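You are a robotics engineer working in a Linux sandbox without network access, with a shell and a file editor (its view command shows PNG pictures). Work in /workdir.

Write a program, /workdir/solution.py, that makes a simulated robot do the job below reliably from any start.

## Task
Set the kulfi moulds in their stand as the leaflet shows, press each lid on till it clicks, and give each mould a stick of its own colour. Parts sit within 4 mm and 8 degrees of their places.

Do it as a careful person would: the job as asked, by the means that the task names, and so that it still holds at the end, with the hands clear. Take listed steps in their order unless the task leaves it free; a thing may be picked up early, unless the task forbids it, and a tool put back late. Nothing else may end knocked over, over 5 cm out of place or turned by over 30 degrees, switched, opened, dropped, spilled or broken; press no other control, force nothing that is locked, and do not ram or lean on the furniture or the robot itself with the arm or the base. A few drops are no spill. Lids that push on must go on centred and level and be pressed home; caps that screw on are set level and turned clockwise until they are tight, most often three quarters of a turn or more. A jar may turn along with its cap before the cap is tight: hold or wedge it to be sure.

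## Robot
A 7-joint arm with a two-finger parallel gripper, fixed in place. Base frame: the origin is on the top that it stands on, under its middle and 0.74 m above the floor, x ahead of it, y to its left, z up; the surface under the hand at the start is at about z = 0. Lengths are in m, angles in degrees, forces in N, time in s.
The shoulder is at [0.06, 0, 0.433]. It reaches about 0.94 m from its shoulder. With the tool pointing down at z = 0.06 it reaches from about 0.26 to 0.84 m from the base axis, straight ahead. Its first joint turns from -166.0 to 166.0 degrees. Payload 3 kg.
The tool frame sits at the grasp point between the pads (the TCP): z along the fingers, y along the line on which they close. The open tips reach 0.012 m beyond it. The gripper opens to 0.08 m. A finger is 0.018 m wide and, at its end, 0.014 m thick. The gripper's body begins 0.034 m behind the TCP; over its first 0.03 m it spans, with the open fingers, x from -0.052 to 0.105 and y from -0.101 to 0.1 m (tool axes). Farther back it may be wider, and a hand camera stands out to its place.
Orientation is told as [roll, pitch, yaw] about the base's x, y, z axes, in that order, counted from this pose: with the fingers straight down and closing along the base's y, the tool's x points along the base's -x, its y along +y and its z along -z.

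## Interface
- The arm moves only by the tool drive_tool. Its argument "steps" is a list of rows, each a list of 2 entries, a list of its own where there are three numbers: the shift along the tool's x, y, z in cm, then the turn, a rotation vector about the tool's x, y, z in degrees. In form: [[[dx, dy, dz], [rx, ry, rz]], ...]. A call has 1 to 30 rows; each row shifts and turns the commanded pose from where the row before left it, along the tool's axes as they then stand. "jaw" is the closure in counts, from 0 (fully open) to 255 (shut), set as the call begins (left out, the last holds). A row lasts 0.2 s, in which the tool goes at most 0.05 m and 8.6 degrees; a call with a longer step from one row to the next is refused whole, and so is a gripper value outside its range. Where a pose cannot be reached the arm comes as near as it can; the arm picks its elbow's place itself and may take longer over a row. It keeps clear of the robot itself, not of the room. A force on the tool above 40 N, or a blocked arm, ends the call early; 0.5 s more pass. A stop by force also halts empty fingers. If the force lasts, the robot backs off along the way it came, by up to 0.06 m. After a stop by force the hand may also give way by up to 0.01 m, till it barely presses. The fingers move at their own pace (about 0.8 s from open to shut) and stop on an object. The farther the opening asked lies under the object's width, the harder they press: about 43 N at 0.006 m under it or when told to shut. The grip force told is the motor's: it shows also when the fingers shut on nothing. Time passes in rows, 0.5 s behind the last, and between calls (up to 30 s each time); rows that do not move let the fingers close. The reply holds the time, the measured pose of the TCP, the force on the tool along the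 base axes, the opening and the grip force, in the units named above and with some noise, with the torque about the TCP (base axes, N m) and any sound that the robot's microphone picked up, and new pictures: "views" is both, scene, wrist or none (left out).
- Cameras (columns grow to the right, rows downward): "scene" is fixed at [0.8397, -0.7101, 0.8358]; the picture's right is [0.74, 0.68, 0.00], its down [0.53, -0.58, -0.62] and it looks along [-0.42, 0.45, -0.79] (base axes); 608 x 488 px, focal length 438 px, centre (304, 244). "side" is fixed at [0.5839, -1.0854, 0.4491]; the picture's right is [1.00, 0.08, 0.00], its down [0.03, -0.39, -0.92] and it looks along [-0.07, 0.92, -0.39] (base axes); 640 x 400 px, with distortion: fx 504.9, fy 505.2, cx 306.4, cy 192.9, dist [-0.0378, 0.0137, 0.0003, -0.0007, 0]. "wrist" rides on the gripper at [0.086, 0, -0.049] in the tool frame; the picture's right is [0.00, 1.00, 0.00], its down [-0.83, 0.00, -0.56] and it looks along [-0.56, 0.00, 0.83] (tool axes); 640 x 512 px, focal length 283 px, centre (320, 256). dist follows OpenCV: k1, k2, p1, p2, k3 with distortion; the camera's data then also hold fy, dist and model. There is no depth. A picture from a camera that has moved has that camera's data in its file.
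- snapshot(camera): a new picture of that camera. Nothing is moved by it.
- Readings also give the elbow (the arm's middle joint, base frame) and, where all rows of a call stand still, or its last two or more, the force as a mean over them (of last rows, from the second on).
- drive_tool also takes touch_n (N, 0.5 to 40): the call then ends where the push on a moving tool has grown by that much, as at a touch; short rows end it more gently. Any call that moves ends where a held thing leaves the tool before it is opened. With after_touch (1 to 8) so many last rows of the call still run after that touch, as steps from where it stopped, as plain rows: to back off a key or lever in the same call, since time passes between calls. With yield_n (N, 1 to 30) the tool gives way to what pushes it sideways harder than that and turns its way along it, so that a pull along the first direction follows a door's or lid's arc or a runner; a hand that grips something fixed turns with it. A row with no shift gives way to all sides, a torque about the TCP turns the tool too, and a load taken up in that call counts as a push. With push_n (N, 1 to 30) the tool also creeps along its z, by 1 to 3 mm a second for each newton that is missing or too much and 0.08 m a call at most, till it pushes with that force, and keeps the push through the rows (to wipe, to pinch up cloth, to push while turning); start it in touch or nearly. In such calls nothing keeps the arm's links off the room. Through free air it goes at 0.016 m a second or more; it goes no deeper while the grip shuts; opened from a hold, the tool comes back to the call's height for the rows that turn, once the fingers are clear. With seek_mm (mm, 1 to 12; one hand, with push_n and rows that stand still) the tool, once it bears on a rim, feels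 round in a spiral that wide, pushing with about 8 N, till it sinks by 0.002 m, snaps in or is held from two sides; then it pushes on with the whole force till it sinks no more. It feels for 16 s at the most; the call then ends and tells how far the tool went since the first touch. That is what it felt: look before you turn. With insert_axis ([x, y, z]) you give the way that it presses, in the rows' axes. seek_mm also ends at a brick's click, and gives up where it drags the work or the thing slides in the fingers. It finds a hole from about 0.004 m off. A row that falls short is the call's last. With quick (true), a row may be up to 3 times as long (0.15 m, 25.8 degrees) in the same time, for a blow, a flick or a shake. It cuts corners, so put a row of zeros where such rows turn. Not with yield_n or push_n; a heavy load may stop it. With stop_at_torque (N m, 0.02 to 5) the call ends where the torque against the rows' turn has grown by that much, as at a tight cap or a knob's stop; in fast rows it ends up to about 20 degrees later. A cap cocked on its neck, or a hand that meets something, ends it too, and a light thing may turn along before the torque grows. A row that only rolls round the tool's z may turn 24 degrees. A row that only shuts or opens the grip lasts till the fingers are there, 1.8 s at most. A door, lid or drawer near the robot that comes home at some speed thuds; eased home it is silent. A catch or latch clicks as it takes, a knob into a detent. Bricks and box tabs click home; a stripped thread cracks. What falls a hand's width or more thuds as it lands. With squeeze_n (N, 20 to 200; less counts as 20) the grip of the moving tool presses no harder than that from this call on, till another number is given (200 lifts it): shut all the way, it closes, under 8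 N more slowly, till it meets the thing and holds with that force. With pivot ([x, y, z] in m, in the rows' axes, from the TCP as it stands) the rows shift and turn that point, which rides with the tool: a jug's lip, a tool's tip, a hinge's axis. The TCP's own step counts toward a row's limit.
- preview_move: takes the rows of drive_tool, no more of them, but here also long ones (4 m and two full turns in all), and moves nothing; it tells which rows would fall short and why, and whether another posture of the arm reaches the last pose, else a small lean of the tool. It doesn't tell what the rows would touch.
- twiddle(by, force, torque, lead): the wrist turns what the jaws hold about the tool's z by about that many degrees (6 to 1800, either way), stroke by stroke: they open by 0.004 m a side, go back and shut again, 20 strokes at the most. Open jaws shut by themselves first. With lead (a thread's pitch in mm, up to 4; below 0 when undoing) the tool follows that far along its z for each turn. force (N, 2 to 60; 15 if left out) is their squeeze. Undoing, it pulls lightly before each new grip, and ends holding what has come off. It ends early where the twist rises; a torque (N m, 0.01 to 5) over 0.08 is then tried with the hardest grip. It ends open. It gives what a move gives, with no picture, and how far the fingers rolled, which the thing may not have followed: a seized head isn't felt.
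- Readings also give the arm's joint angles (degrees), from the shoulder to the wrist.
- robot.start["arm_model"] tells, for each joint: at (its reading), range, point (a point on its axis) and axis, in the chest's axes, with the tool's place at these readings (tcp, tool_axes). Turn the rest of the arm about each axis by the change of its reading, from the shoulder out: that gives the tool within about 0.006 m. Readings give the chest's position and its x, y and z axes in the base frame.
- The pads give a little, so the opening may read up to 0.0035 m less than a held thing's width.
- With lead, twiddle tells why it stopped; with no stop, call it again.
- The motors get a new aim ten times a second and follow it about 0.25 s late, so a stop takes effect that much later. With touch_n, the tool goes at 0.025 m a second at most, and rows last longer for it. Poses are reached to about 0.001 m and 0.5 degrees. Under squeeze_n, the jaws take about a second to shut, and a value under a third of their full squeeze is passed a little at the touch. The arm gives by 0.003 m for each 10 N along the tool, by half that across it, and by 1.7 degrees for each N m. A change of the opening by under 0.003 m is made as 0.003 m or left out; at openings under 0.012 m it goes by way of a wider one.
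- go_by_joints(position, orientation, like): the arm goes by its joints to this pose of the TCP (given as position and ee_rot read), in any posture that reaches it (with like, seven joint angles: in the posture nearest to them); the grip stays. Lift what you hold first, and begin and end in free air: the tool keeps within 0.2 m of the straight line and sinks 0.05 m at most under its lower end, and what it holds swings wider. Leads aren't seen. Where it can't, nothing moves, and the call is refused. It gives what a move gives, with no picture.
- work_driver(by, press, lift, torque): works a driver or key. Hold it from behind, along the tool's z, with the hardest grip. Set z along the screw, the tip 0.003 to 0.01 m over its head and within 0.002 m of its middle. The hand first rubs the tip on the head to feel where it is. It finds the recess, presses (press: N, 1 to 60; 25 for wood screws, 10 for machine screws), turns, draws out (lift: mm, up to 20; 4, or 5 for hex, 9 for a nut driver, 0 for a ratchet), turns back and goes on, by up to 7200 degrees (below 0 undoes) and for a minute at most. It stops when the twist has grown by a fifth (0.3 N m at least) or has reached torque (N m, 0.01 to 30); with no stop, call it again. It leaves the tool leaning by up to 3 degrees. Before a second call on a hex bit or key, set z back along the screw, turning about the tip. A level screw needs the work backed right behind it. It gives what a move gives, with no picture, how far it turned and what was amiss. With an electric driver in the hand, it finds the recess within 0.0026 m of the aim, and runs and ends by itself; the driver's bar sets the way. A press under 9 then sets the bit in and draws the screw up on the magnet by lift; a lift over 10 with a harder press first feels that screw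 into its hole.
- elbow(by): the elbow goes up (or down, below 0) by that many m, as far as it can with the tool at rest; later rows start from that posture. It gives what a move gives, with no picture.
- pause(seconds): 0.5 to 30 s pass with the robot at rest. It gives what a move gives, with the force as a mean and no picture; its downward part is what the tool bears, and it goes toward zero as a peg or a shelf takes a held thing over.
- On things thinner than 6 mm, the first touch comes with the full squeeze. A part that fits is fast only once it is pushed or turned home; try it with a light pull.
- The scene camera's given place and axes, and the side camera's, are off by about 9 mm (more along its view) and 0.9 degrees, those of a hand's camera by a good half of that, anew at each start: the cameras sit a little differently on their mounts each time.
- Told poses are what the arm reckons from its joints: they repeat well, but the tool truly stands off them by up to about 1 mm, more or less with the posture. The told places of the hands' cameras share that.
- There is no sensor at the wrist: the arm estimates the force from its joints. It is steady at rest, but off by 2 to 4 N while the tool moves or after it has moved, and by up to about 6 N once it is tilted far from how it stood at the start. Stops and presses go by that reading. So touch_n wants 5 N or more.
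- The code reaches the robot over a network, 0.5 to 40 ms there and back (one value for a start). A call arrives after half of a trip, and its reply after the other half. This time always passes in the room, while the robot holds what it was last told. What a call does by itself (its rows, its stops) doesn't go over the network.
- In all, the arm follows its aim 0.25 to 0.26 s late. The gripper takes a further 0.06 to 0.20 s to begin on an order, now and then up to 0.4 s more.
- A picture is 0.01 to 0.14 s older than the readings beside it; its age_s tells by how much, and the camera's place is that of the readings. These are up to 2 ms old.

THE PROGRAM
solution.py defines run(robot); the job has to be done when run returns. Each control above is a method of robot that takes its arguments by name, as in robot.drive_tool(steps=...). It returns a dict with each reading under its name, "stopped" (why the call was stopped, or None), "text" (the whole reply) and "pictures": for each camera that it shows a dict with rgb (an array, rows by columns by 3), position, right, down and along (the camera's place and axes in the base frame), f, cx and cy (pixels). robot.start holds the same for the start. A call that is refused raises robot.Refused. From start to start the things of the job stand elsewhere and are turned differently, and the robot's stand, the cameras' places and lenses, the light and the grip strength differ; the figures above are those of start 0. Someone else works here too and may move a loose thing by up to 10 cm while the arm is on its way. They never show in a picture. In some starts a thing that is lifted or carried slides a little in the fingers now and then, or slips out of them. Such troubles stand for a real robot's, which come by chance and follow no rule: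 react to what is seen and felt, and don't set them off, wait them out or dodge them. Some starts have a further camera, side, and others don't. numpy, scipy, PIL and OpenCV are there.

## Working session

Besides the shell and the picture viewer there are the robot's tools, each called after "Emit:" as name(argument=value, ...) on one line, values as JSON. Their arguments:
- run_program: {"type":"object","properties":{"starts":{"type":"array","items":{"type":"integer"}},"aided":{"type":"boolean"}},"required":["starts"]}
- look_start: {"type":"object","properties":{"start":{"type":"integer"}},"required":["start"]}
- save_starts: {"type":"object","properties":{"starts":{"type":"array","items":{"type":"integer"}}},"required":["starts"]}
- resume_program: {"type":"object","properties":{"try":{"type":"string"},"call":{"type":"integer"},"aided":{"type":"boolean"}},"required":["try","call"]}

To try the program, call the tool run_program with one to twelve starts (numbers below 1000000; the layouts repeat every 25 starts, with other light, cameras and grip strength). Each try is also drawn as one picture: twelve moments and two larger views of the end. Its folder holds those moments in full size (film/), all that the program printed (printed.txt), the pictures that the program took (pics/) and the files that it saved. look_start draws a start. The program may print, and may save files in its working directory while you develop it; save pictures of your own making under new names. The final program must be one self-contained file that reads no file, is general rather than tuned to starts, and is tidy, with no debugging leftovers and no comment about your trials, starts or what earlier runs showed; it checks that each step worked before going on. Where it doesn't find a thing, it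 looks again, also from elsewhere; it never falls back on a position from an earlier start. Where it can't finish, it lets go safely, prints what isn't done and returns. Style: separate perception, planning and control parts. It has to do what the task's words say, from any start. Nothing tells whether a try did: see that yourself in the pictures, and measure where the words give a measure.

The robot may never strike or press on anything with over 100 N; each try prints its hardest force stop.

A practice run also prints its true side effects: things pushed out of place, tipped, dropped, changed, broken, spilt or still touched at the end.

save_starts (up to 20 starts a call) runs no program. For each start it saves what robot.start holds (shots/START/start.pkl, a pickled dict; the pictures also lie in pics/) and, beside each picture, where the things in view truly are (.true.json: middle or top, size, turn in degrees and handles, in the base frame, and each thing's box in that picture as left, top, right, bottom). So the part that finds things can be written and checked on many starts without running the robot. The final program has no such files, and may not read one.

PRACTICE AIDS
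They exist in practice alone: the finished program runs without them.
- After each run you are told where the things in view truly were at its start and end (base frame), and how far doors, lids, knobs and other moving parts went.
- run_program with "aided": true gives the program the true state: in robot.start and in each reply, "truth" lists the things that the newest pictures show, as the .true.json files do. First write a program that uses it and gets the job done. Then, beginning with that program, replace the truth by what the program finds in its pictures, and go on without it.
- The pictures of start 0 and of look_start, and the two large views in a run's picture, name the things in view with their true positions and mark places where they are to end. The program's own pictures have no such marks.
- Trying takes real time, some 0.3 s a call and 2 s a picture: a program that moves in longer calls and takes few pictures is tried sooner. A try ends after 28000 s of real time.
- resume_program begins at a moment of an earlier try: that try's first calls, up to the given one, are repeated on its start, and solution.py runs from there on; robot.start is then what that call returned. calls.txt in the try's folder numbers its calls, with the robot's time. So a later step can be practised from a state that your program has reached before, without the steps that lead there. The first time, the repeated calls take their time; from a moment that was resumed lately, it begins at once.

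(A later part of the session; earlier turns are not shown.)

```bash
cd /workdir && cat src/p3_ctrl.py && cat src/p4_job.py
```

```text
# ======================================================================================
# Control
# ======================================================================================

STILL = [[0.0, 0.0, 0.0], [0.0, 0.0, 0.0]]


def jaw_counts(opening):
    return int(round(255 * (1 - np.clip(opening / FULL_OPENING, 0, 1))))


class Arm:
    """Moves the tool to poses in the base frame, and keeps track of the commanded pose."""

    def __init__(self, robot):
        self.robot = robot
        self.reading = robot.start
        self.aim = self.pose
        self.clicks = 0

    @property
    def pose(self):
        return told_pose(self.reading)

    @property
    def width(self):
        return self.reading["width"]

    @property
    def heading(self):
        return wound_heading(self.aim, self.reading["joint angles"])

    def rows(self, way, step, turning):
        rows, at = [], self.aim
        for goal, length in zip(way, np.broadcast_to(step, len(way))):
            for pose in between(at, goal, length, turning):
                swing = Rotation.from_matrix(at.R.T @ pose.R).as_rotvec(degrees=True)
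                rows.append(([(100 * at.inward(pose.p)).tolist(), swing.tolist()], pose))
                at = pose
        return rows

    def note(self, reading, aim):
        """Take in a reply; tell whether the tool came to its aim."""
        self.reading = reading
        self.clicks += any(line.startswith("heard") and ("snap" in line or "click" in line)
                           for line in reading["text"].splitlines())
        arrived = (not reading["stopped"] and np.linalg.norm(self.pose.p - aim.p) < 0.004
                   and angle_between(self.pose, aim) < 2.0)
        self.aim = aim if arrived else self.pose
        return arrived

    def drive(self, way, step=0.035, turning=8.0, **options):
        """Go through these poses, in one length of step or one for each; tell whether the last was reached."""
        rows = self.rows(way, step, turning)
        for first in range(0, len(rows), 30):
            batch = rows[first:first + 30]
            if not self.note(self.robot.drive_tool(steps=[row for row, _ in batch], **options), batch[-1][1]):
                return False
        return True

    def move(self, way, **options):
        """Go through these poses, making up once for an aim that had drifted."""
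        if not self.drive(way, **options):
            near = not self.reading["stopped"] and np.linalg.norm(self.pose.p - way[-1].p) < 0.03
            if not (near and self.drive(way[-1:], **dict(options, step=0.012))):
                raise Trouble(f"a move fell short: {self.reading['stopped'] or 'out of reach'}")

    def descend(self, pose, touch, slow, outward=UP):
        """Go in to a pose, the last stretch slowly, or till a touch; tell how far short of it the tool stopped."""
        way, steps = [pose.shifted(slow * outward), pose], [0.005, 0.0015]
        first = 0 if (self.aim.p - pose.p) @ outward > slow else 1
        arrived = self.drive(way[first:], step=steps[first:], touch_n=touch)
        short = (self.pose.p - pose.p) @ outward
        if not arrived:
            self.aim = pose.shifted(short * outward)
        return short

    def can_drive(self, way):
        reply = self.robot.preview_move(steps=[row for row, _ in self.rows(way, 1.0, 90.0)])
        return "would fall short" not in reply

    def rise(self, height):
        """Go up, as near to this height as the arm gets."""
        if self.aim.p[2] < height - 0.005:
            self.drive(way_up(self.aim, height)[1:] or [Pose(at_height(self.aim.p, height), self.aim.R)], step=0.045)
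            if self.reading["stopped"]:
                raise Trouble(f"the hand could not rise: {self.reading['stopped']}")

    def fly_to(self, pose):
        """With an empty hand: up, over by the joints into the posture with the elbow upright, and down."""
        end, *down = way_up(pose, TRANSIT)[::-1]
        if posture(end) is None:
            raise Trouble("a pose is out of reach")
        self.rise(TRANSIT)
        angles = Rotation.from_matrix(end.R @ TOOL_DOWN).as_euler("xyz", degrees=True)
        try:
            reply = self.robot.go_by_joints(position=end.p.tolist(), orientation=angles.tolist(),
                                            like=posture(end).tolist())
        except self.robot.Refused as refusal:
            raise Trouble(f"a swing was refused: {refusal}") from refusal
        if not self.note(reply, end):
            raise Trouble(f"a swing fell short: {reply['stopped']}")
        if down:
            self.move(down, step=0.045)

    def set_jaws(self, opening, **options):
        self.note(self.robot.drive_tool(steps=[STILL], jaw=jaw_counts(opening), **options), self.aim)

    def press(self, force, rows, **options):
        """Push straight down with this force."""
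        reply = self.robot.drive_tool(steps=[STILL] * rows, push_n=force,
                                      insert_axis=(self.aim.R.T @ -UP).tolist(), **options)
        self.note(reply, told_pose(reply))

    def picture(self):
        """A reading with a picture of the wrist camera, taken at rest."""
        self.note(self.robot.drive_tool(steps=[STILL], views="wrist"), self.aim)
        return self.reading


# ======================================================================================
# The job
# ======================================================================================

SQUEEZE, GUARD, TOUCH, LID_PRESS, STICK_PRESS = 30, 8, 6, 30, 15
GRIP_WIDTH = {"mould": (0.036, 0.045), "lid": (0.041, 0.052), "stick": (0.007, 0.015)}
ABOVE = {"mould": 0.052, "lid": 0.036, "stick": 0.072}
PATIENCE = 10
SURVEY_SPOTS = [(-0.25, 0.0, 90), (0.25, 0.0, 90), (0.0, 0.05, 90), (-0.25, 0.0, 0), (0.25, 0.0, 180),
                (-0.15, -0.15, 90), (0.15, -0.15, 90), (-0.40, 0.0, 180), (0.40, 0.0, 0)]
SEARCH_SPOTS = [(x, y, 0.03) for x in (-0.44, -0.22, 0.0, 0.22, 0.44) for y in (-0.27, -0.08, 0.1)]


class Job:
    def __init__(self, robot):
        self.arm = Arm(robot)
        self.bench = Bench(sockets=[Socket(row, column) for row in (0, 1) for column in range(3)])
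        self.mount_error = ORIGIN
        self.hold = None
        self.goal = None
        self.placings = 0
        self.last_seen = None

    # ---- looking round ----

    def look(self):
        return View(self.arm.picture(), self.mount_error)

    def past_hold(self, view):
        """The view less what the held part hides."""
        return view.less([self.hold.carried(view.tool).points])

    def look_round(self, target, distance):
        views = []
        for pose in plan_sights(self.bench, target, distance):
            self.arm.fly_to(pose)
            views.append(self.look())
        return views

    def look_at(self, target, distance, wish):
        """A view of a target, or None if the hand can't get to see it; a held part stays upright."""
        arm = self.arm
        for heading, pose in plan_views(self.bench, target, distance, wish, self.hold):
            if self.hold is None:
                arm.fly_to(pose)
                return self.look()
            arm.rise(TRANSIT)
            way = carry_way(arm.aim, arm.heading, pose, heading)
            if arm.can_drive(way):
                arm.move(way)
                return self.past_hold(self.look())
        return None

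    def search_stand(self):
        for pose in OVERVIEWS:
            self.arm.fly_to(pose)
            stand = find_stand(self.look(), self.bench)
            if stand is not None:
                return self.bench.move_stand(stand).stand
        raise Trouble("the stand was not found")

    def calibrate_camera(self, rise):
        """Look at the stand from all sides to learn how the camera sits on the hand; return those views."""
        stand = self.search_stand()
        outward = azimuth(stand.p - SHOULDER)
        offsets = sorted(np.clip((stand.yaw + 90 * k - outward + 135) % 360 - 135, -110, 200) for k in range(4))
        readings = []
        for offset in offsets:
            lengthwise = abs(wrap(2 * (outward + offset - stand.yaw))) < 90
            pose = Pose(at_height(stand.p, rise + (0.22 if lengthwise else 0.30)), tool_axes(outward + offset))
            if posture(pose) is not None:
                self.arm.fly_to(pose)
                readings.append(self.arm.picture())
        views = [View(reading, self.mount_error) for reading in readings]
        self.bench.stand, self.mount_error = calibrate(views, self.bench)
        return [View(reading, self.mount_error) for reading in readings]

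    def study_leaflet(self, views):
        """Find the leaflet, which tells the stand's back from its front, and read its plan."""
        bench = self.bench
        sides = [bench.stand, on_bench(bench.stand.p, bench.stand.yaw + 180)]
        found = [(*find_leaflet(max(views, key=lambda view: view.camera.R[:, 2] @ side.R[:, 1]), bench.sockets, side),
                  side) for side in sides]
        score, leaflet, bench.stand = max(found, key=lambda entry: entry[0])
        if score < SURE:
            raise Trouble("the leaflet was not found")
        bench.leaflet = leaflet
        plan = sheet_frame(bench.leaflet).outward(PLAN_MIDDLE + [0.0, 0.0, 0.02])
        for distance, heading in ((0.19, 90), (0.22, 115), (0.22, 65)):
            view = self.look_at(plan, distance, bench.leaflet.yaw + heading)
            colours = view and read_leaflet(view, bench.sockets, bench.leaflet)
            if colours:
                for socket, colour in zip(bench.sockets, colours):
                    socket.colour = colour
                return
        raise Trouble("the leaflet could not be read")

    def survey_parts(self):
        """Look to both sides of the stand, and farther round it while parts are missing."""
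        bench = self.bench
        for count, (x, y, heading) in enumerate(SURVEY_SPOTS):
            if count < 2 or bench.lacking():
                view = self.look_at(bench.stand.outward([x, y, 0.04]), 0.34, bench.stand.yaw + heading)
                if view is not None:
                    take_stock(bench, view)
        bench.trays = find_trays(bench)
        for part in bench.loose:
            part.doubtful = astray(bench, part)

    def survey(self):
        """Learn where everything is; each new attempt looks from a little higher."""
        self.arm.rise(0.40)
        self.arm.set_jaws(FULL_OPENING)
        for rise in (0.0, 0.03, 0.06, 0.09):
            try:
                self.study_leaflet(self.calibrate_camera(rise))
                return self.survey_parts()
            except Trouble as trouble:
                print(f"Looking again: {trouble}")
                self.bench.stand = None
        raise Trouble("the things were not found")

    def examine(self, part):
        """Look closely at a part that is in doubt, and record how it really lies, if it is there at all."""
        bench = self.bench
        views = self.look_round(at_height(part.middle, max(part.middle[2], 0.01)), 0.20)
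        found = find_stray(views, bench, part, part.middle, 0.045) if len(views) > 1 else None
        bench.loose.remove(part)
        if found is not None:
            found.doubtful = False
            home = next((socket for socket in bench.sockets if is_home(bench, found, socket)), None)
            if home is None:
                bench.loose.append(found)
            else:
                home.parts[found.kind] = Part(found.kind, found.colour, seat_of(bench, home, found.kind))

    def clear_doubts(self):
        for part in [part for part in self.bench.loose if part.doubtful]:
            self.examine(part)

    def search_lacking(self):
        """Search for the parts that are missing, outward from where the last one was lost."""
        bench = self.bench
        origin = at_height(bench.stand.p if self.last_seen is None else self.last_seen, 0.03)
        for spot in [origin] + sorted(bench.stand.outward(SEARCH_SPOTS), key=lambda spot: apart(spot, origin)):
            views = self.look_round(spot, 0.27) if bench.lacking() else []
            for kind, colour in bench.lacking() if len(views) > 1 else []:
                part = find_stray(views, bench, Part(kind, colour, spot, doubtful=True), spot, 0.15, 0.25)
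                if part is not None:
                    bench.loose.append(part)
                    self.examine(part)

    def call_in_doubt(self, socket):
        part = socket.parts.pop(socket.uppermost.kind)
        self.bench.loose.append(replace(part, doubtful=True))

    def inspect_stand(self):
        """Find the stand anew; the parts that no view shows in their places are called in doubt."""
        bench, sightings = self.bench, 0
        unseen = [socket for socket in bench.sockets if socket.parts]
        distance, wish = (0.25, bench.stand.yaw + 90) if self.hold is None else (0.42, self.arm.heading)
        for heading in (wish, wish + 90, wish - 90):
            view = self.look_at(at_height(bench.stand.p, 0.08), distance, heading)
            stand = view and find_stand(view, bench)
            if stand:
                bench.move_stand(stand)
                sightings += 1
                unseen = [socket for socket in unseen if locate([view], bench, socket.uppermost) is None]
                if not unseen:
                    return
        if self.hold is None and sightings:
            for socket in unseen:
                self.call_in_doubt(socket)

    # ---- taking a part ----

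    def choose_move(self):
        """The next part, its place and a grasp for it; the hand is then at that grasp's entry."""
        arm, bench, waiting = self.arm, self.bench, next_sockets(self.bench)

        def hardship(part):
            return len(bench.grips_tried(part)) // 2 - astray(bench, part) + abs(apart(part.top, SHOULDER) - 0.52)

        for part in sorted((part for part in bench.loose if not part.doubtful), key=hardship):
            sockets = [socket for socket in waiting if socket.takes(part)]
            for grasp, socket in islice(plan_moves(bench, part, sockets), 6 if sockets else 0):
                bench.attempts.append((part.top, grasp.full))
                down = way_up(grasp.entry, TRANSIT)[::-1]
                arm.fly_to(down[0])
                if arm.can_drive(down + [grasp.hover, grasp.grip, grasp.hover, grasp.entry]):
                    arm.move(down[1:], step=0.045)
                    return part, socket, grasp
        raise Trouble(f"no {waiting[0].due} for the {waiting[0]} was found in reach")

    def follow(self, part, grasp, views):
        """The grasp for the part as the views now show it."""
        bench = self.bench
        take_stock(bench, views[-1])
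        if part in bench.loose and share_in_sight(views[-1], bench, part) < 0.5:
            return grasp
        top = locate(views, bench, part) if part in bench.loose else None
        if top is None:
            part.doubtful = True
            raise Trouble(f"the {part} is no longer where it was")
        part.top, grasp = top, grasp.at(top)
        if room_to_grip(part, obstacles(bench, [part]), grasp.grip, grasp.hover) < -0.001:
            raise Trouble(f"the way to the {part} is no longer free")
        return grasp

    def grips(self, part):
        low, high = GRIP_WIDTH[part.kind]
        return low < self.arm.width < high

    def close_on(self, part, grasp):
        arm = self.arm
        if arm.descend(grasp.grip, TOUCH, 0.007, grasp.outward) > 0.0055:
            raise Trouble(f"the fingers did not get down to the {part}")
        if arm.reading["stopped"]:
            arm.move([arm.aim.shifted(0.0007 * grasp.outward)])
        arm.set_jaws(0.0, squeeze_n=SQUEEZE)
        if not self.grips(part):
            arm.set_jaws(OPENING[part.kind])
            raise Trouble(f"the fingers missed the {part}")

    def deepen_grip(self, part, grasp):
        """Slide a lid that is only pinched away from what stops the fingers, and take it again in full."""
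        arm = self.arm
        shift = plan_slide(part, obstacles(self.bench, [part]), grasp.full)
        if shift is not None and arm.can_drive([grasp.full.shifted(shift)]):
            arm.move([grasp.grip.shifted(shift + (arm.aim.p - grasp.grip.p)[2] * UP)], step=0.006)
            part.top = part.top + shift
            arm.set_jaws(OPENING["lid"])
            self.close_on(part, replace(grasp, grip=grasp.full).at(part.top))

    def pick(self, part, grasp):
        arm, self.last_seen = self.arm, part.middle
        arm.set_jaws(OPENING[part.kind])
        views = [self.look()]
        grasp = self.follow(part, grasp, views)
        try:
            arm.move([grasp.entry, grasp.hover], touch_n=GUARD)
            views.append(self.look())
            grasp = self.follow(part, grasp, views)
            part.doubtful = True
            arm.move([grasp.hover], touch_n=GUARD)
            self.close_on(part, grasp)
            if only_pinched(part, arm.pose, grasp.full):
                self.deepen_grip(part, grasp)
            self.bench.loose.remove(part)
            self.hold, self.placings = Hold(part, arm.pose.inward(part.top) * [1, 0, 1], grasp.lean), 0
        finally:
            depth = (grasp.hover.p - arm.aim.p) @ grasp.outward
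            if depth > 0:
                arm.move([arm.aim.shifted(depth * grasp.outward)], step=0.012)
            arm.move([grasp.entry])

    # ---- setting a part in its place ----

    def carry_over(self, socket):
        """Bring the held part over its place; return the heading with which it is to go down."""
        arm, hold = self.arm, self.hold
        top = seat_of(self.bench, socket, hold.part.kind)
        arm.rise(CRUISE[hold.part.kind])
        for heading in plan_placings(self.bench, hold, socket, arm.aim, arm.heading):
            way = carry_way(arm.aim, arm.heading, lookout(hold, top, heading), heading)
            if arm.can_drive(way + [hold.tool_pose(top, heading)]):
                arm.move(way)
                return heading
        raise Trouble(f"no way was found for the {hold.part}")

    def take_aim(self, socket, heading, views):
        """The tool's pose for the held part to be home, by a new look at the part and at its place."""
        bench, kind, view = self.bench, self.hold.part.kind, self.look()
        hold = find_held(view, self.hold) if self.grips(self.hold.part) else None
        if hold is None:
            raise Trouble(f"the {self.hold.part} is not seen in the fingers")
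        self.hold = hold
        views.append(self.past_hold(view))
        below = socket.uppermost
        if below is not None and share_in_sight(views[-1], bench, below) > 0.35:
            top = locate(views, bench, below)
            if top is None:
                raise Trouble(f"the {below} in the {socket} is not seen")
            below.top = top
        elif stand_view(views[-1], bench).in_sight(bench.stand.outward(stand_curves([]))) > 0.12:
            stand = confirm_stand(views[-1], bench)
            if stand is None or below is not None and apart(stand.p, bench.stand.p) > 0.003:
                raise Trouble("the stand is no longer where it was")
            if below is None:
                bench.move_stand(stand)
        return hold.tool_pose(seat_of(bench, socket, kind), heading)

    def lower(self, seat):
        """Go down till the touch; tell how far above the seat that is."""
        return self.arm.descend(seat.raised(-0.003), TOUCH, 0.011) - 0.003

    def press(self, seat, force, rows, **options):
        if not self.grips(self.hold.part):
            raise Trouble(f"the {self.hold.part} left the fingers")
        self.arm.press(force, rows, **options)
        return self.arm.pose.p[2] - seat.p[2]

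    def seat_mould(self, seat):
        if self.lower(seat) > 0.003 and self.press(seat, 10, 4, seek_mm=4) > 0.003:
            raise Trouble("a mould did not go down in its place")

    def seat_lid(self, seat):
        clicks = self.arm.clicks
        if self.lower(seat) > 0.0055 and self.press(seat, 10, 4, seek_mm=4) > 0.0055:
            raise Trouble("a lid did not go over its mould's rim")
        for force in (LID_PRESS - 2, LID_PRESS):
            if self.arm.clicks == clicks:
                self.press(seat, force, 8)
        if self.arm.clicks == clicks:
            raise Trouble("a lid did not click")

    def seat_stick(self, seat):
        self.arm.descend(seat.raised(0.052), TOUCH, 0.014)
        if self.arm.reading["stopped"] and self.press(seat, 8, 5) > 0.052:
            raise Trouble("a stick missed its lid's hole")
        if self.lower(seat) > 0.002 and self.press(seat, STICK_PRESS, 16) > 0.008:
            raise Trouble("a stick did not go home")

    def place(self, socket):
        arm, part, views = self.arm, self.hold.part, []
        self.placings += 1
        heading = self.carry_over(socket)
        seat = self.take_aim(socket, heading, views)
        arm.move([Pose(at_height(seat.p, arm.aim.p[2]), seat.R), seat.raised(ABOVE[part.kind])], touch_n=GUARD)
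        seat = self.take_aim(socket, heading, views)
        arm.move([seat.raised(ABOVE[part.kind])])
        {"mould": self.seat_mould, "lid": self.seat_lid, "stick": self.seat_stick}[part.kind](seat)
        socket.clicked |= part.kind == "lid"
        part = socket.parts[part.kind] = Part(part.kind, part.colour, seat_of(self.bench, socket, part.kind))
        self.let_go()
        top = locate([self.look()], self.bench, part)
        if top is None or apart(top, part.top) > 0.004:
            self.call_in_doubt(socket)
            raise Trouble(f"the {part} is not seen in the {socket}")
        part.top = top

    def let_go(self):
        self.arm.set_jaws(OPENING[self.hold.part.kind])
        self.hold, self.last_seen = None, self.arm.pose.p
        self.arm.move([self.arm.aim.raised(0.05)], step=0.017)

    def set_down(self):
        """Set the held part on a free spot, from where it can be taken better."""
        arm = self.arm
        arm.rise(CRUISE[self.hold.part.kind])
        for heading, over, rest in islice(plan_rests(self.bench, self.hold, arm.aim, arm.heading), 20):
            way = carry_way(arm.aim, arm.heading, over, heading)
            if arm.can_drive(way + [rest]):
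                arm.move(way)
                arm.drive([rest.raised(0.02)], touch_n=GUARD)
                if not arm.reading["stopped"]:
                    arm.descend(rest.raised(-0.002), TOUCH, 0.012)
                self.bench.loose.append(replace(self.hold.carried(arm.pose), doubtful=True))
                return self.let_go()
        raise Trouble(f"no spot was found for the {self.hold.part}")

    # ---- the whole ----

    def undone(self):
        return [f"no {kind} in the {socket}" for kind in HEIGHT for socket in self.bench.sockets
                if kind not in socket.parts]

    def reorient(self):
        """See anew how things stand."""
        self.arm.rise(CRUISE["stick"])
        if self.hold is not None and not self.grips(self.hold.part):
            self.hold, self.last_seen = None, self.arm.pose.p
        if self.hold is None:
            self.arm.set_jaws(FULL_OPENING)
            self.clear_doubts()
        self.inspect_stand()
        if self.hold is None:
            self.clear_doubts()
            self.search_lacking()

    def step(self):
        """Do the next thing that is due."""
        if self.hold is None:
            part, self.goal, grasp = self.choose_move()
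            self.pick(part, grasp)
        if self.goal is None or self.placings >= 2 and self.hold.part.kind != "stick":
            self.set_down()
            self.clear_doubts()
        else:
            self.place(self.goal)

    def work(self):
        """Go on till all is done and seen to be, or till try after try brings nothing."""
        fewest, fruitless, unsure = len(self.undone()), 0, bool(self.bench.lacking())
        while fruitless < PATIENCE:
            try:
                if unsure or not self.undone():
                    self.reorient()
                if not self.undone():
                    return
                self.step()
                unsure = False
            except (Trouble, self.arm.robot.Refused) as trouble:
                print(f"Looking again: {trouble}")
                unsure = True
            fruitless = 0 if len(self.undone()) < fewest else fruitless + 1
            fewest = min(fewest, len(self.undone()))

    def finish(self):
        """End with an empty hand, clear of everything."""
        if self.hold is not None and self.grips(self.hold.part):
            self.set_down()
        self.arm.rise(TRANSIT)


def run(robot):
    job = Job(robot)
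    for stage in ((job.survey, job.work), (job.finish,)):
        try:
            for action in stage:
                action()
        except (Trouble, robot.Refused) as trouble:
            print(f"Stopped: {trouble}")
    print("Not done: " + "; ".join(job.undone()) if job.undone() else "Done.")
```

```bash
cd /workdir && cat dev/build.sh dev/rec.py dev/load.py dev/simbench.py dev/plantest.py dev/ed.py; ls; ls dev; ls tries 2>/dev/null | tail
```

```text
#!/bin/bash
cd /workdir; cat src/p*.py > solution.py
if [ "$1" != final ]; then cat dev/rec.py >> solution.py; fi
if [ -n "$DROP" ]; then echo "DROP = $DROP" >> solution.py; fi
python -m pyflakes solution.py 2>/dev/null; python -c "import ast;ast.parse(open('/workdir/solution.py').read())"


# ---------------- dev only ----------------
import pickle, time, traceback
_run = run
LOG = []
DROP = {}
class Proxy:
    def __init__(s, r): s._r = r; s.start = r.start; s.Refused = r.Refused; s.n = 0; s.rng = None; s.done = set()
    def inject(s, f, k):
        # practice of the recovery: let a carried part fall
        job = JOB[0]; where = [fr.name for fr in traceback.extract_stack()]
        if not hasattr(s, 'rng') or s.rng is None: s.rng = np.random.default_rng(int(s.start['pictures']['wrist']['rgb'].sum()))
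        if job.hold is None or len(k['steps']) < 4 or 'touch_n' in k or not ({'pick', 'carry_over'} & set(where)): return f(**k)
        part = job.hold.part; n = len(job.bench.placed())
        if n in s.done or s.rng.random() > DROP.get(part.kind, 0): return f(**k)
        s.done.add(n); cut = int(s.rng.integers(1, len(k['steps']) - 1))
        f(steps=k['steps'][:cut]); f(steps=k['steps'][cut:cut + 3], jaw=jaw_counts(job.arm.width + .008))
        r = dict(f(steps=[STILL], jaw=255)); r['stopped'] = 'INJECTED drop'; print('drop', s.n, part, np.round(r['position'], 2))
        return r
    def __getattr__(s, name):
        f = getattr(s._r, name)
        def call(**k):
            s.n += 1
            r = s.inject(f, k) if name == 'drive_tool' else f(**k)
            d = dict(r); d['call'] = name; d['n'] = s.n; d['args'] = k
            d['where'] = [fr.name for fr in traceback.extract_stack()[:-1] if fr.name not in ('run', 'call', 'traced')][-5:]
            if d.get('pictures'): d['pictures'] = {c: dict(p, rgb=cv2.imencode('.png', p['rgb'])[1]) for c, p in d['pictures'].items()}
            if JOB: d['state'] = copy.deepcopy((JOB[0].bench, JOB[0].hold, JOB[0].mount_error))
            LOG.append(d)
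            return r
        return call
def print(*a, _p=print): _p(*([LOG[-1]['n']] if LOG and 'n' in LOG[-1] else []), *a)
JOB = []
_init = Job.__init__
def init(s, robot): _init(s, robot); JOB.append(s)
Job.__init__ = init
def plain(o):
    import dataclasses
    if dataclasses.is_dataclass(o): return {'_': type(o).__name__, **{k: plain(v) for k, v in vars(o).items()}}
    if isinstance(o, dict): return {k: plain(v) for k, v in o.items()}
    if isinstance(o, (list, tuple)): return [plain(v) for v in o]
    return o
def run(robot):
    t = time.process_time()
    try: _run(Proxy(robot))
    except Exception: print(traceback.format_exc()[-700:])
    finally:
        LOG.append({'call': 'end', 'state': (JOB[0].bench, JOB[0].hold, JOB[0].mount_error)})
        pickle.dump(plain(LOG), open('out.pkl', 'wb')); print('cpu %.0f' % (time.process_time() - t))
import sys,types,pickle,time,numpy as np,cv2
sys.path.insert(0,'/workdir/dev')
from mont import mont
M=types.ModuleType('M'); sys.modules['M']=M
import os
exec(compile(''.join(open('/workdir/src/'+f).read() for f in sorted(os.listdir('/workdir/src')) if f.endswith('.py')),'/workdir/dev/all.py','exec'),M.__dict__)
open('/workdir/dev/all.py','w').write(''.join(open('/workdir/src/'+f).read() for f in sorted(os.listdir('/workdir/src')) if f.endswith('.py')))
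np.set_printoptions(precision=4,suppress=True,linewidth=170)
NOERR=M.Pose(np.zeros(3),np.eye(3))
def sockets(): return [M.Socket(r,c,None) for r in (0,1) for c in range(3)]
def draw(v,curves,sc=1.,mask=True,text=None):
    im=v.image.copy()
    if mask: im=im*(0.6+0.4*v.free[...,None])
    im=cv2.resize(np.clip(im,0,255).astype(np.uint8),None,fx=sc,fy=sc,interpolation=cv2.INTER_CUBIC)
    for c in curves:
        for s in v.project(c):
            if abs(s).max()<3000:
                p=np.round(((s+.5)*sc-.5)*16).astype(int); m=p.mean(0).astype(int)
                cv2.circle(im,tuple(map(int,m)),14,(255,0,0),-1,cv2.LINE_AA,4)
    im=np.ascontiguousarray(im[::-1,::-1])
    if text: cv2.putText(im,text,(5,22),0,.7,(255,255,0),2)
    return im
def unplain(o):
    if isinstance(o,dict):
        d={k:unplain(v) for k,v in o.items() if k!='_' and not (k=='attempts' and o.get('_')=='Part')}
        return getattr(M,o['_'])(**d) if '_' in o else d
    if isinstance(o,list): return [unplain(v) for v in o]
    return o
def log(run):
    import glob
    f=sorted(glob.glob(f'/workdir/runs/{run}/out.pkl'))[-1]
    return [unplain(d) for d in pickle.load(open(f,'rb'))]
def view(d,err=None):
    r=dict(d); r['pictures']={c:dict(p,rgb=cv2.imdecode(p['rgb'],1)) for c,p in d['pictures'].items()}
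    return M.View(r,err or d['state'][2])
import sys; sys.path.insert(0,'/workdir/dev')
from truth import full
def make_bench(M,s):
    np=M.np; F=full(s); b=M.Bench()
    for k in('mould','lid','stick'):
        for c,p,y in F[k]: b.loose.append(M.Part(k,c,np.r_[p,.008+M.HEIGHT[k]]))
    b.stand=M.on_bench(*F['stand'])
    for g in (F['mould'][:3],F['mould'][3:]):
        c=np.mean([e[1] for e in g],0); d=max((a[1]-e[1] for a in g for e in g),key=lambda d:d@M.turn('z',g[0][2])[:2,0])
        b.trays.append(M.on_bench(c,M.azimuth(d)))
    pat=[['yellow','green','pink'],['pink','green','yellow']]
    b.sockets=[M.Socket(r,c,pat[r][c]) for r in(0,1) for c in range(3)]
    return b
from load import *
from simbench import make_bench
for s in map(int,sys.argv[1:]):
    b=make_bench(M,s); t=time.time(); line=f'{s:2d}'
    b.leaflet=M.on_bench(b.stand.outward([0,.22,0]),b.stand.yaw)
    while True:
        waiting=M.next_sockets(b)
        if not waiting: break
        kind=waiting[0].due
        parts=sorted([p for p in b.loose if p.kind==kind],key=lambda p:abs(M.apart(p.top,M.SHOULDER)-.52))
        c=next(((p,so,g) for p in parts if any(w.takes(p) for w in waiting) for g,so in M.plan_moves(b,p,[w for w in waiting if w.takes(p)])),None)
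        if c is None or c[1] is None: line+=f' NONE {kind} {[np.round(p.top,3) for p in parts]}'; break
        p,so,g=c; short=(g.grip.p-g.full.p)[2]; sl=''
        if short>.002:
            sh=M.plan_slide(p,M.obstacles(b,[p]),g.full); sl='/NOSLIDE' if sh is None else '/s%.0f'%(1e3*np.linalg.norm(sh))
        if g.lean or sl: line+=f' {kind[0]}{M.apart(p.top,M.SHOULDER):.2f}:{g.lean}{sl}'
        b.loose.remove(p); p.top=M.seat_of(b,so,kind); so.parts[kind]=p
    print(line,'%.0fs'%(time.time()-t),flush=True)
def sub(path, old, new):
    path='/workdir/src/'+{'H':'p0_head','S':'p1_see','P':'p2_plan','C':'p3_ctrl','J':'p4_job'}[path]+'.py'
    s=open(path).read(); assert s.count(old)==1,(path,old,s.count(old)); open(path,'w').write(s.replace(old,new))
def cut(path, start, end, new):
    path='/workdir/src/'+{'H':'p0_head','S':'p1_see','P':'p2_plan','C':'p3_ctrl','J':'p4_job'}[path]+'.py'
    s=open(path).read(); assert s.count(start)==1,(path,start,s.count(start)); a=s.index(start); b=s.index(end,a+1) if end else len(s)
    open(path,'w').write(s[:a]+new+s[b:])
bak
dev
pics
runs
shots
solution.py
src
start0
view
all.py
base.py
build.sh
colstat.py
cs.py
e1.py
e2.py
e3.py
e4.py
ed.py
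ev.py
ex1.py
ex2.py
ex3.py
ex4.py
ex_drop.py
held.pkl
held_data.py
kin0.py
load.py
meas.py
meas2.py
meas3.py
mont.py
picks.py
pics.py
plantest.py
rec.py
sh.py
simbench.py
slides.py
slips.py
sv.py
t1.py
t10.py
t11.py
t12.py
t13.py
t14.py
t15.py
t16.py
t17.py
t18.py
t19.py
t2.py
t20.py
t21.py
t22.py
t23.py
t24.py
t25.py
t26.py
t27.py
t3.py
t4.py
t5.py
t6.py
t7.py
t8.py
t9.py
tr.py
truth.py
x0.npy
```

```bash
cd /workdir; ls runs | tail -30; cat dev/slips.py dev/tr.py; cat runs/018_start209/printed.txt | head -60
```

```text
013_start13
013_start14
013_start17
013_start19
014_start14
014_start15
014_start16
014_start19
014_start20
014_start4
015_start100
015_start101
015_start105
015_start106
015_start109
015_start110
015_start111
015_start112
015_start114
015_start118
015_start120
015_start121
016_start0
016_start1
016_start9
017_start200
017_start203
017_start214
018_start201
018_start209
from load import *
import glob
for r in sorted(sum((glob.glob('/workdir/runs/%s*'%a) for a in sys.argv[1:]),[])):
    run=os.path.basename(r); L=log(run)
    for i,d in enumerate(L[:-1]):
        t=d.get('text','')
        if 'left the tool' in t or 'thud' in t:
            h=d['state'][1]; j=i-1
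            while 'position' not in L[j]: j-=1
            k=i
            while L[k]['args'].get('jaw')!=255: k-=1
            print(run,d['n'],'/'.join(d['where'][-4:]),h and (str(h.part),round(h.lean),h.top.round(4)),'from',L[j]['position'],'to',d['position'],'w',L[j]['width'],d['width'],'t since grip %.1f'%(d['time_s']-L[k]['time_s']),[l for l in t.split('\n') if 'heard' in l],'placed',len(d['state'][0].placed()))
        if 'force on the tool' in t and 'as was asked' not in t: print(run,d['n'],'FORCE','/'.join(d['where'][-4:]),d['position'],d['ee_rot'],d['force'],d['width'],[l[:120] for l in t.split('\n') if 'stopped' in l])
from load import *
SK=('time_s','position','ee_rot','force','ft_torque','width','grasp_force','joint angles','elbow','chest position','chest axes','joints allow a turn about the tool\'s z of')
def line(d):
    a={k:v for k,v in d['args'].items() if k not in('steps','insert_axis','position','orientation','like')}
    extra=[l[:150] for l in d['text'].split('\n') if l.split(':')[0] not in SK and 'picture' not in l and 'wrist' not in l] if d['call']!='preview_move' else d.get('would fall short','')
    h=d.get('state',[0,None])[1]
    return f"{d['n']} {'/'.join(w for w in d['where'] if w not in('work','step','drive','move','picture','<genexpr>'))} {len(d['args'].get('steps',[]))} {a or ''} {d.get('position','')} {d.get('ee_rot','')} F{d.get('force','')} w{d.get('width','')} {extra or ''}"+(f" H{np.round(h.top*1000,1)}/{h.lean:.1f}" if h else '')
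if __name__=='__main__':
    L=log(sys.argv[1]); a,b=int(sys.argv[2]),int(sys.argv[3])
    for d in L[:-1]:
        if a<=d['n']<=b: print(line(d))
137 drop 138 pink mould [0.48 0.16 0.2 ]
138 Looking again: a move fell short: INJECTED drop
204 Looking again: a move fell short: stopped in row 3: the held thing left the tool; the commanded pose is now the measured one
329 drop 330 white lid [0.8  0.13 0.16]
330 Looking again: a move fell short: INJECTED drop
397 drop 398 white lid [0.36 0.18 0.16]
398 Looking again: a move fell short: INJECTED drop
470 drop 471 white lid [0.88 0.14 0.16]
471 Looking again: a move fell short: INJECTED drop
538 drop 539 white lid [0.27 0.19 0.16]
539 Looking again: a move fell short: INJECTED drop
610 drop 611 yellow stick [0.38 0.27 0.15]
611 Looking again: a move fell short: INJECTED drop
676 drop 677 pink stick [0.3  0.26 0.15]
677 Looking again: a move fell short: INJECTED drop
767 Looking again: a move fell short: stopped in row 4: the held thing left the tool; the commanded pose is now the measured one
808 drop 809 green stick [0.22 0.26 0.15]
809 Looking again: a move fell short: INJECTED drop
874 drop 875 yellow stick [0.8  0.27 0.15]
875 Looking again: a move fell short: INJECTED drop
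940 drop 941 pink stick [0.88 0.27 0.15]
941 Looking again: a move fell short: INJECTED drop
1002 Done.
cpu 221
```

```bash
cd /workdir && dev/build.sh && tail -3 solution.py
```

```text
    finally:
        LOG.append({'call': 'end', 'state': (JOB[0].bench, JOB[0].hold, JOB[0].mount_error)})
        pickle.dump(plain(LOG), open('out.pkl', 'wb')); print('cpu %.0f' % (time.process_time() - t))
```

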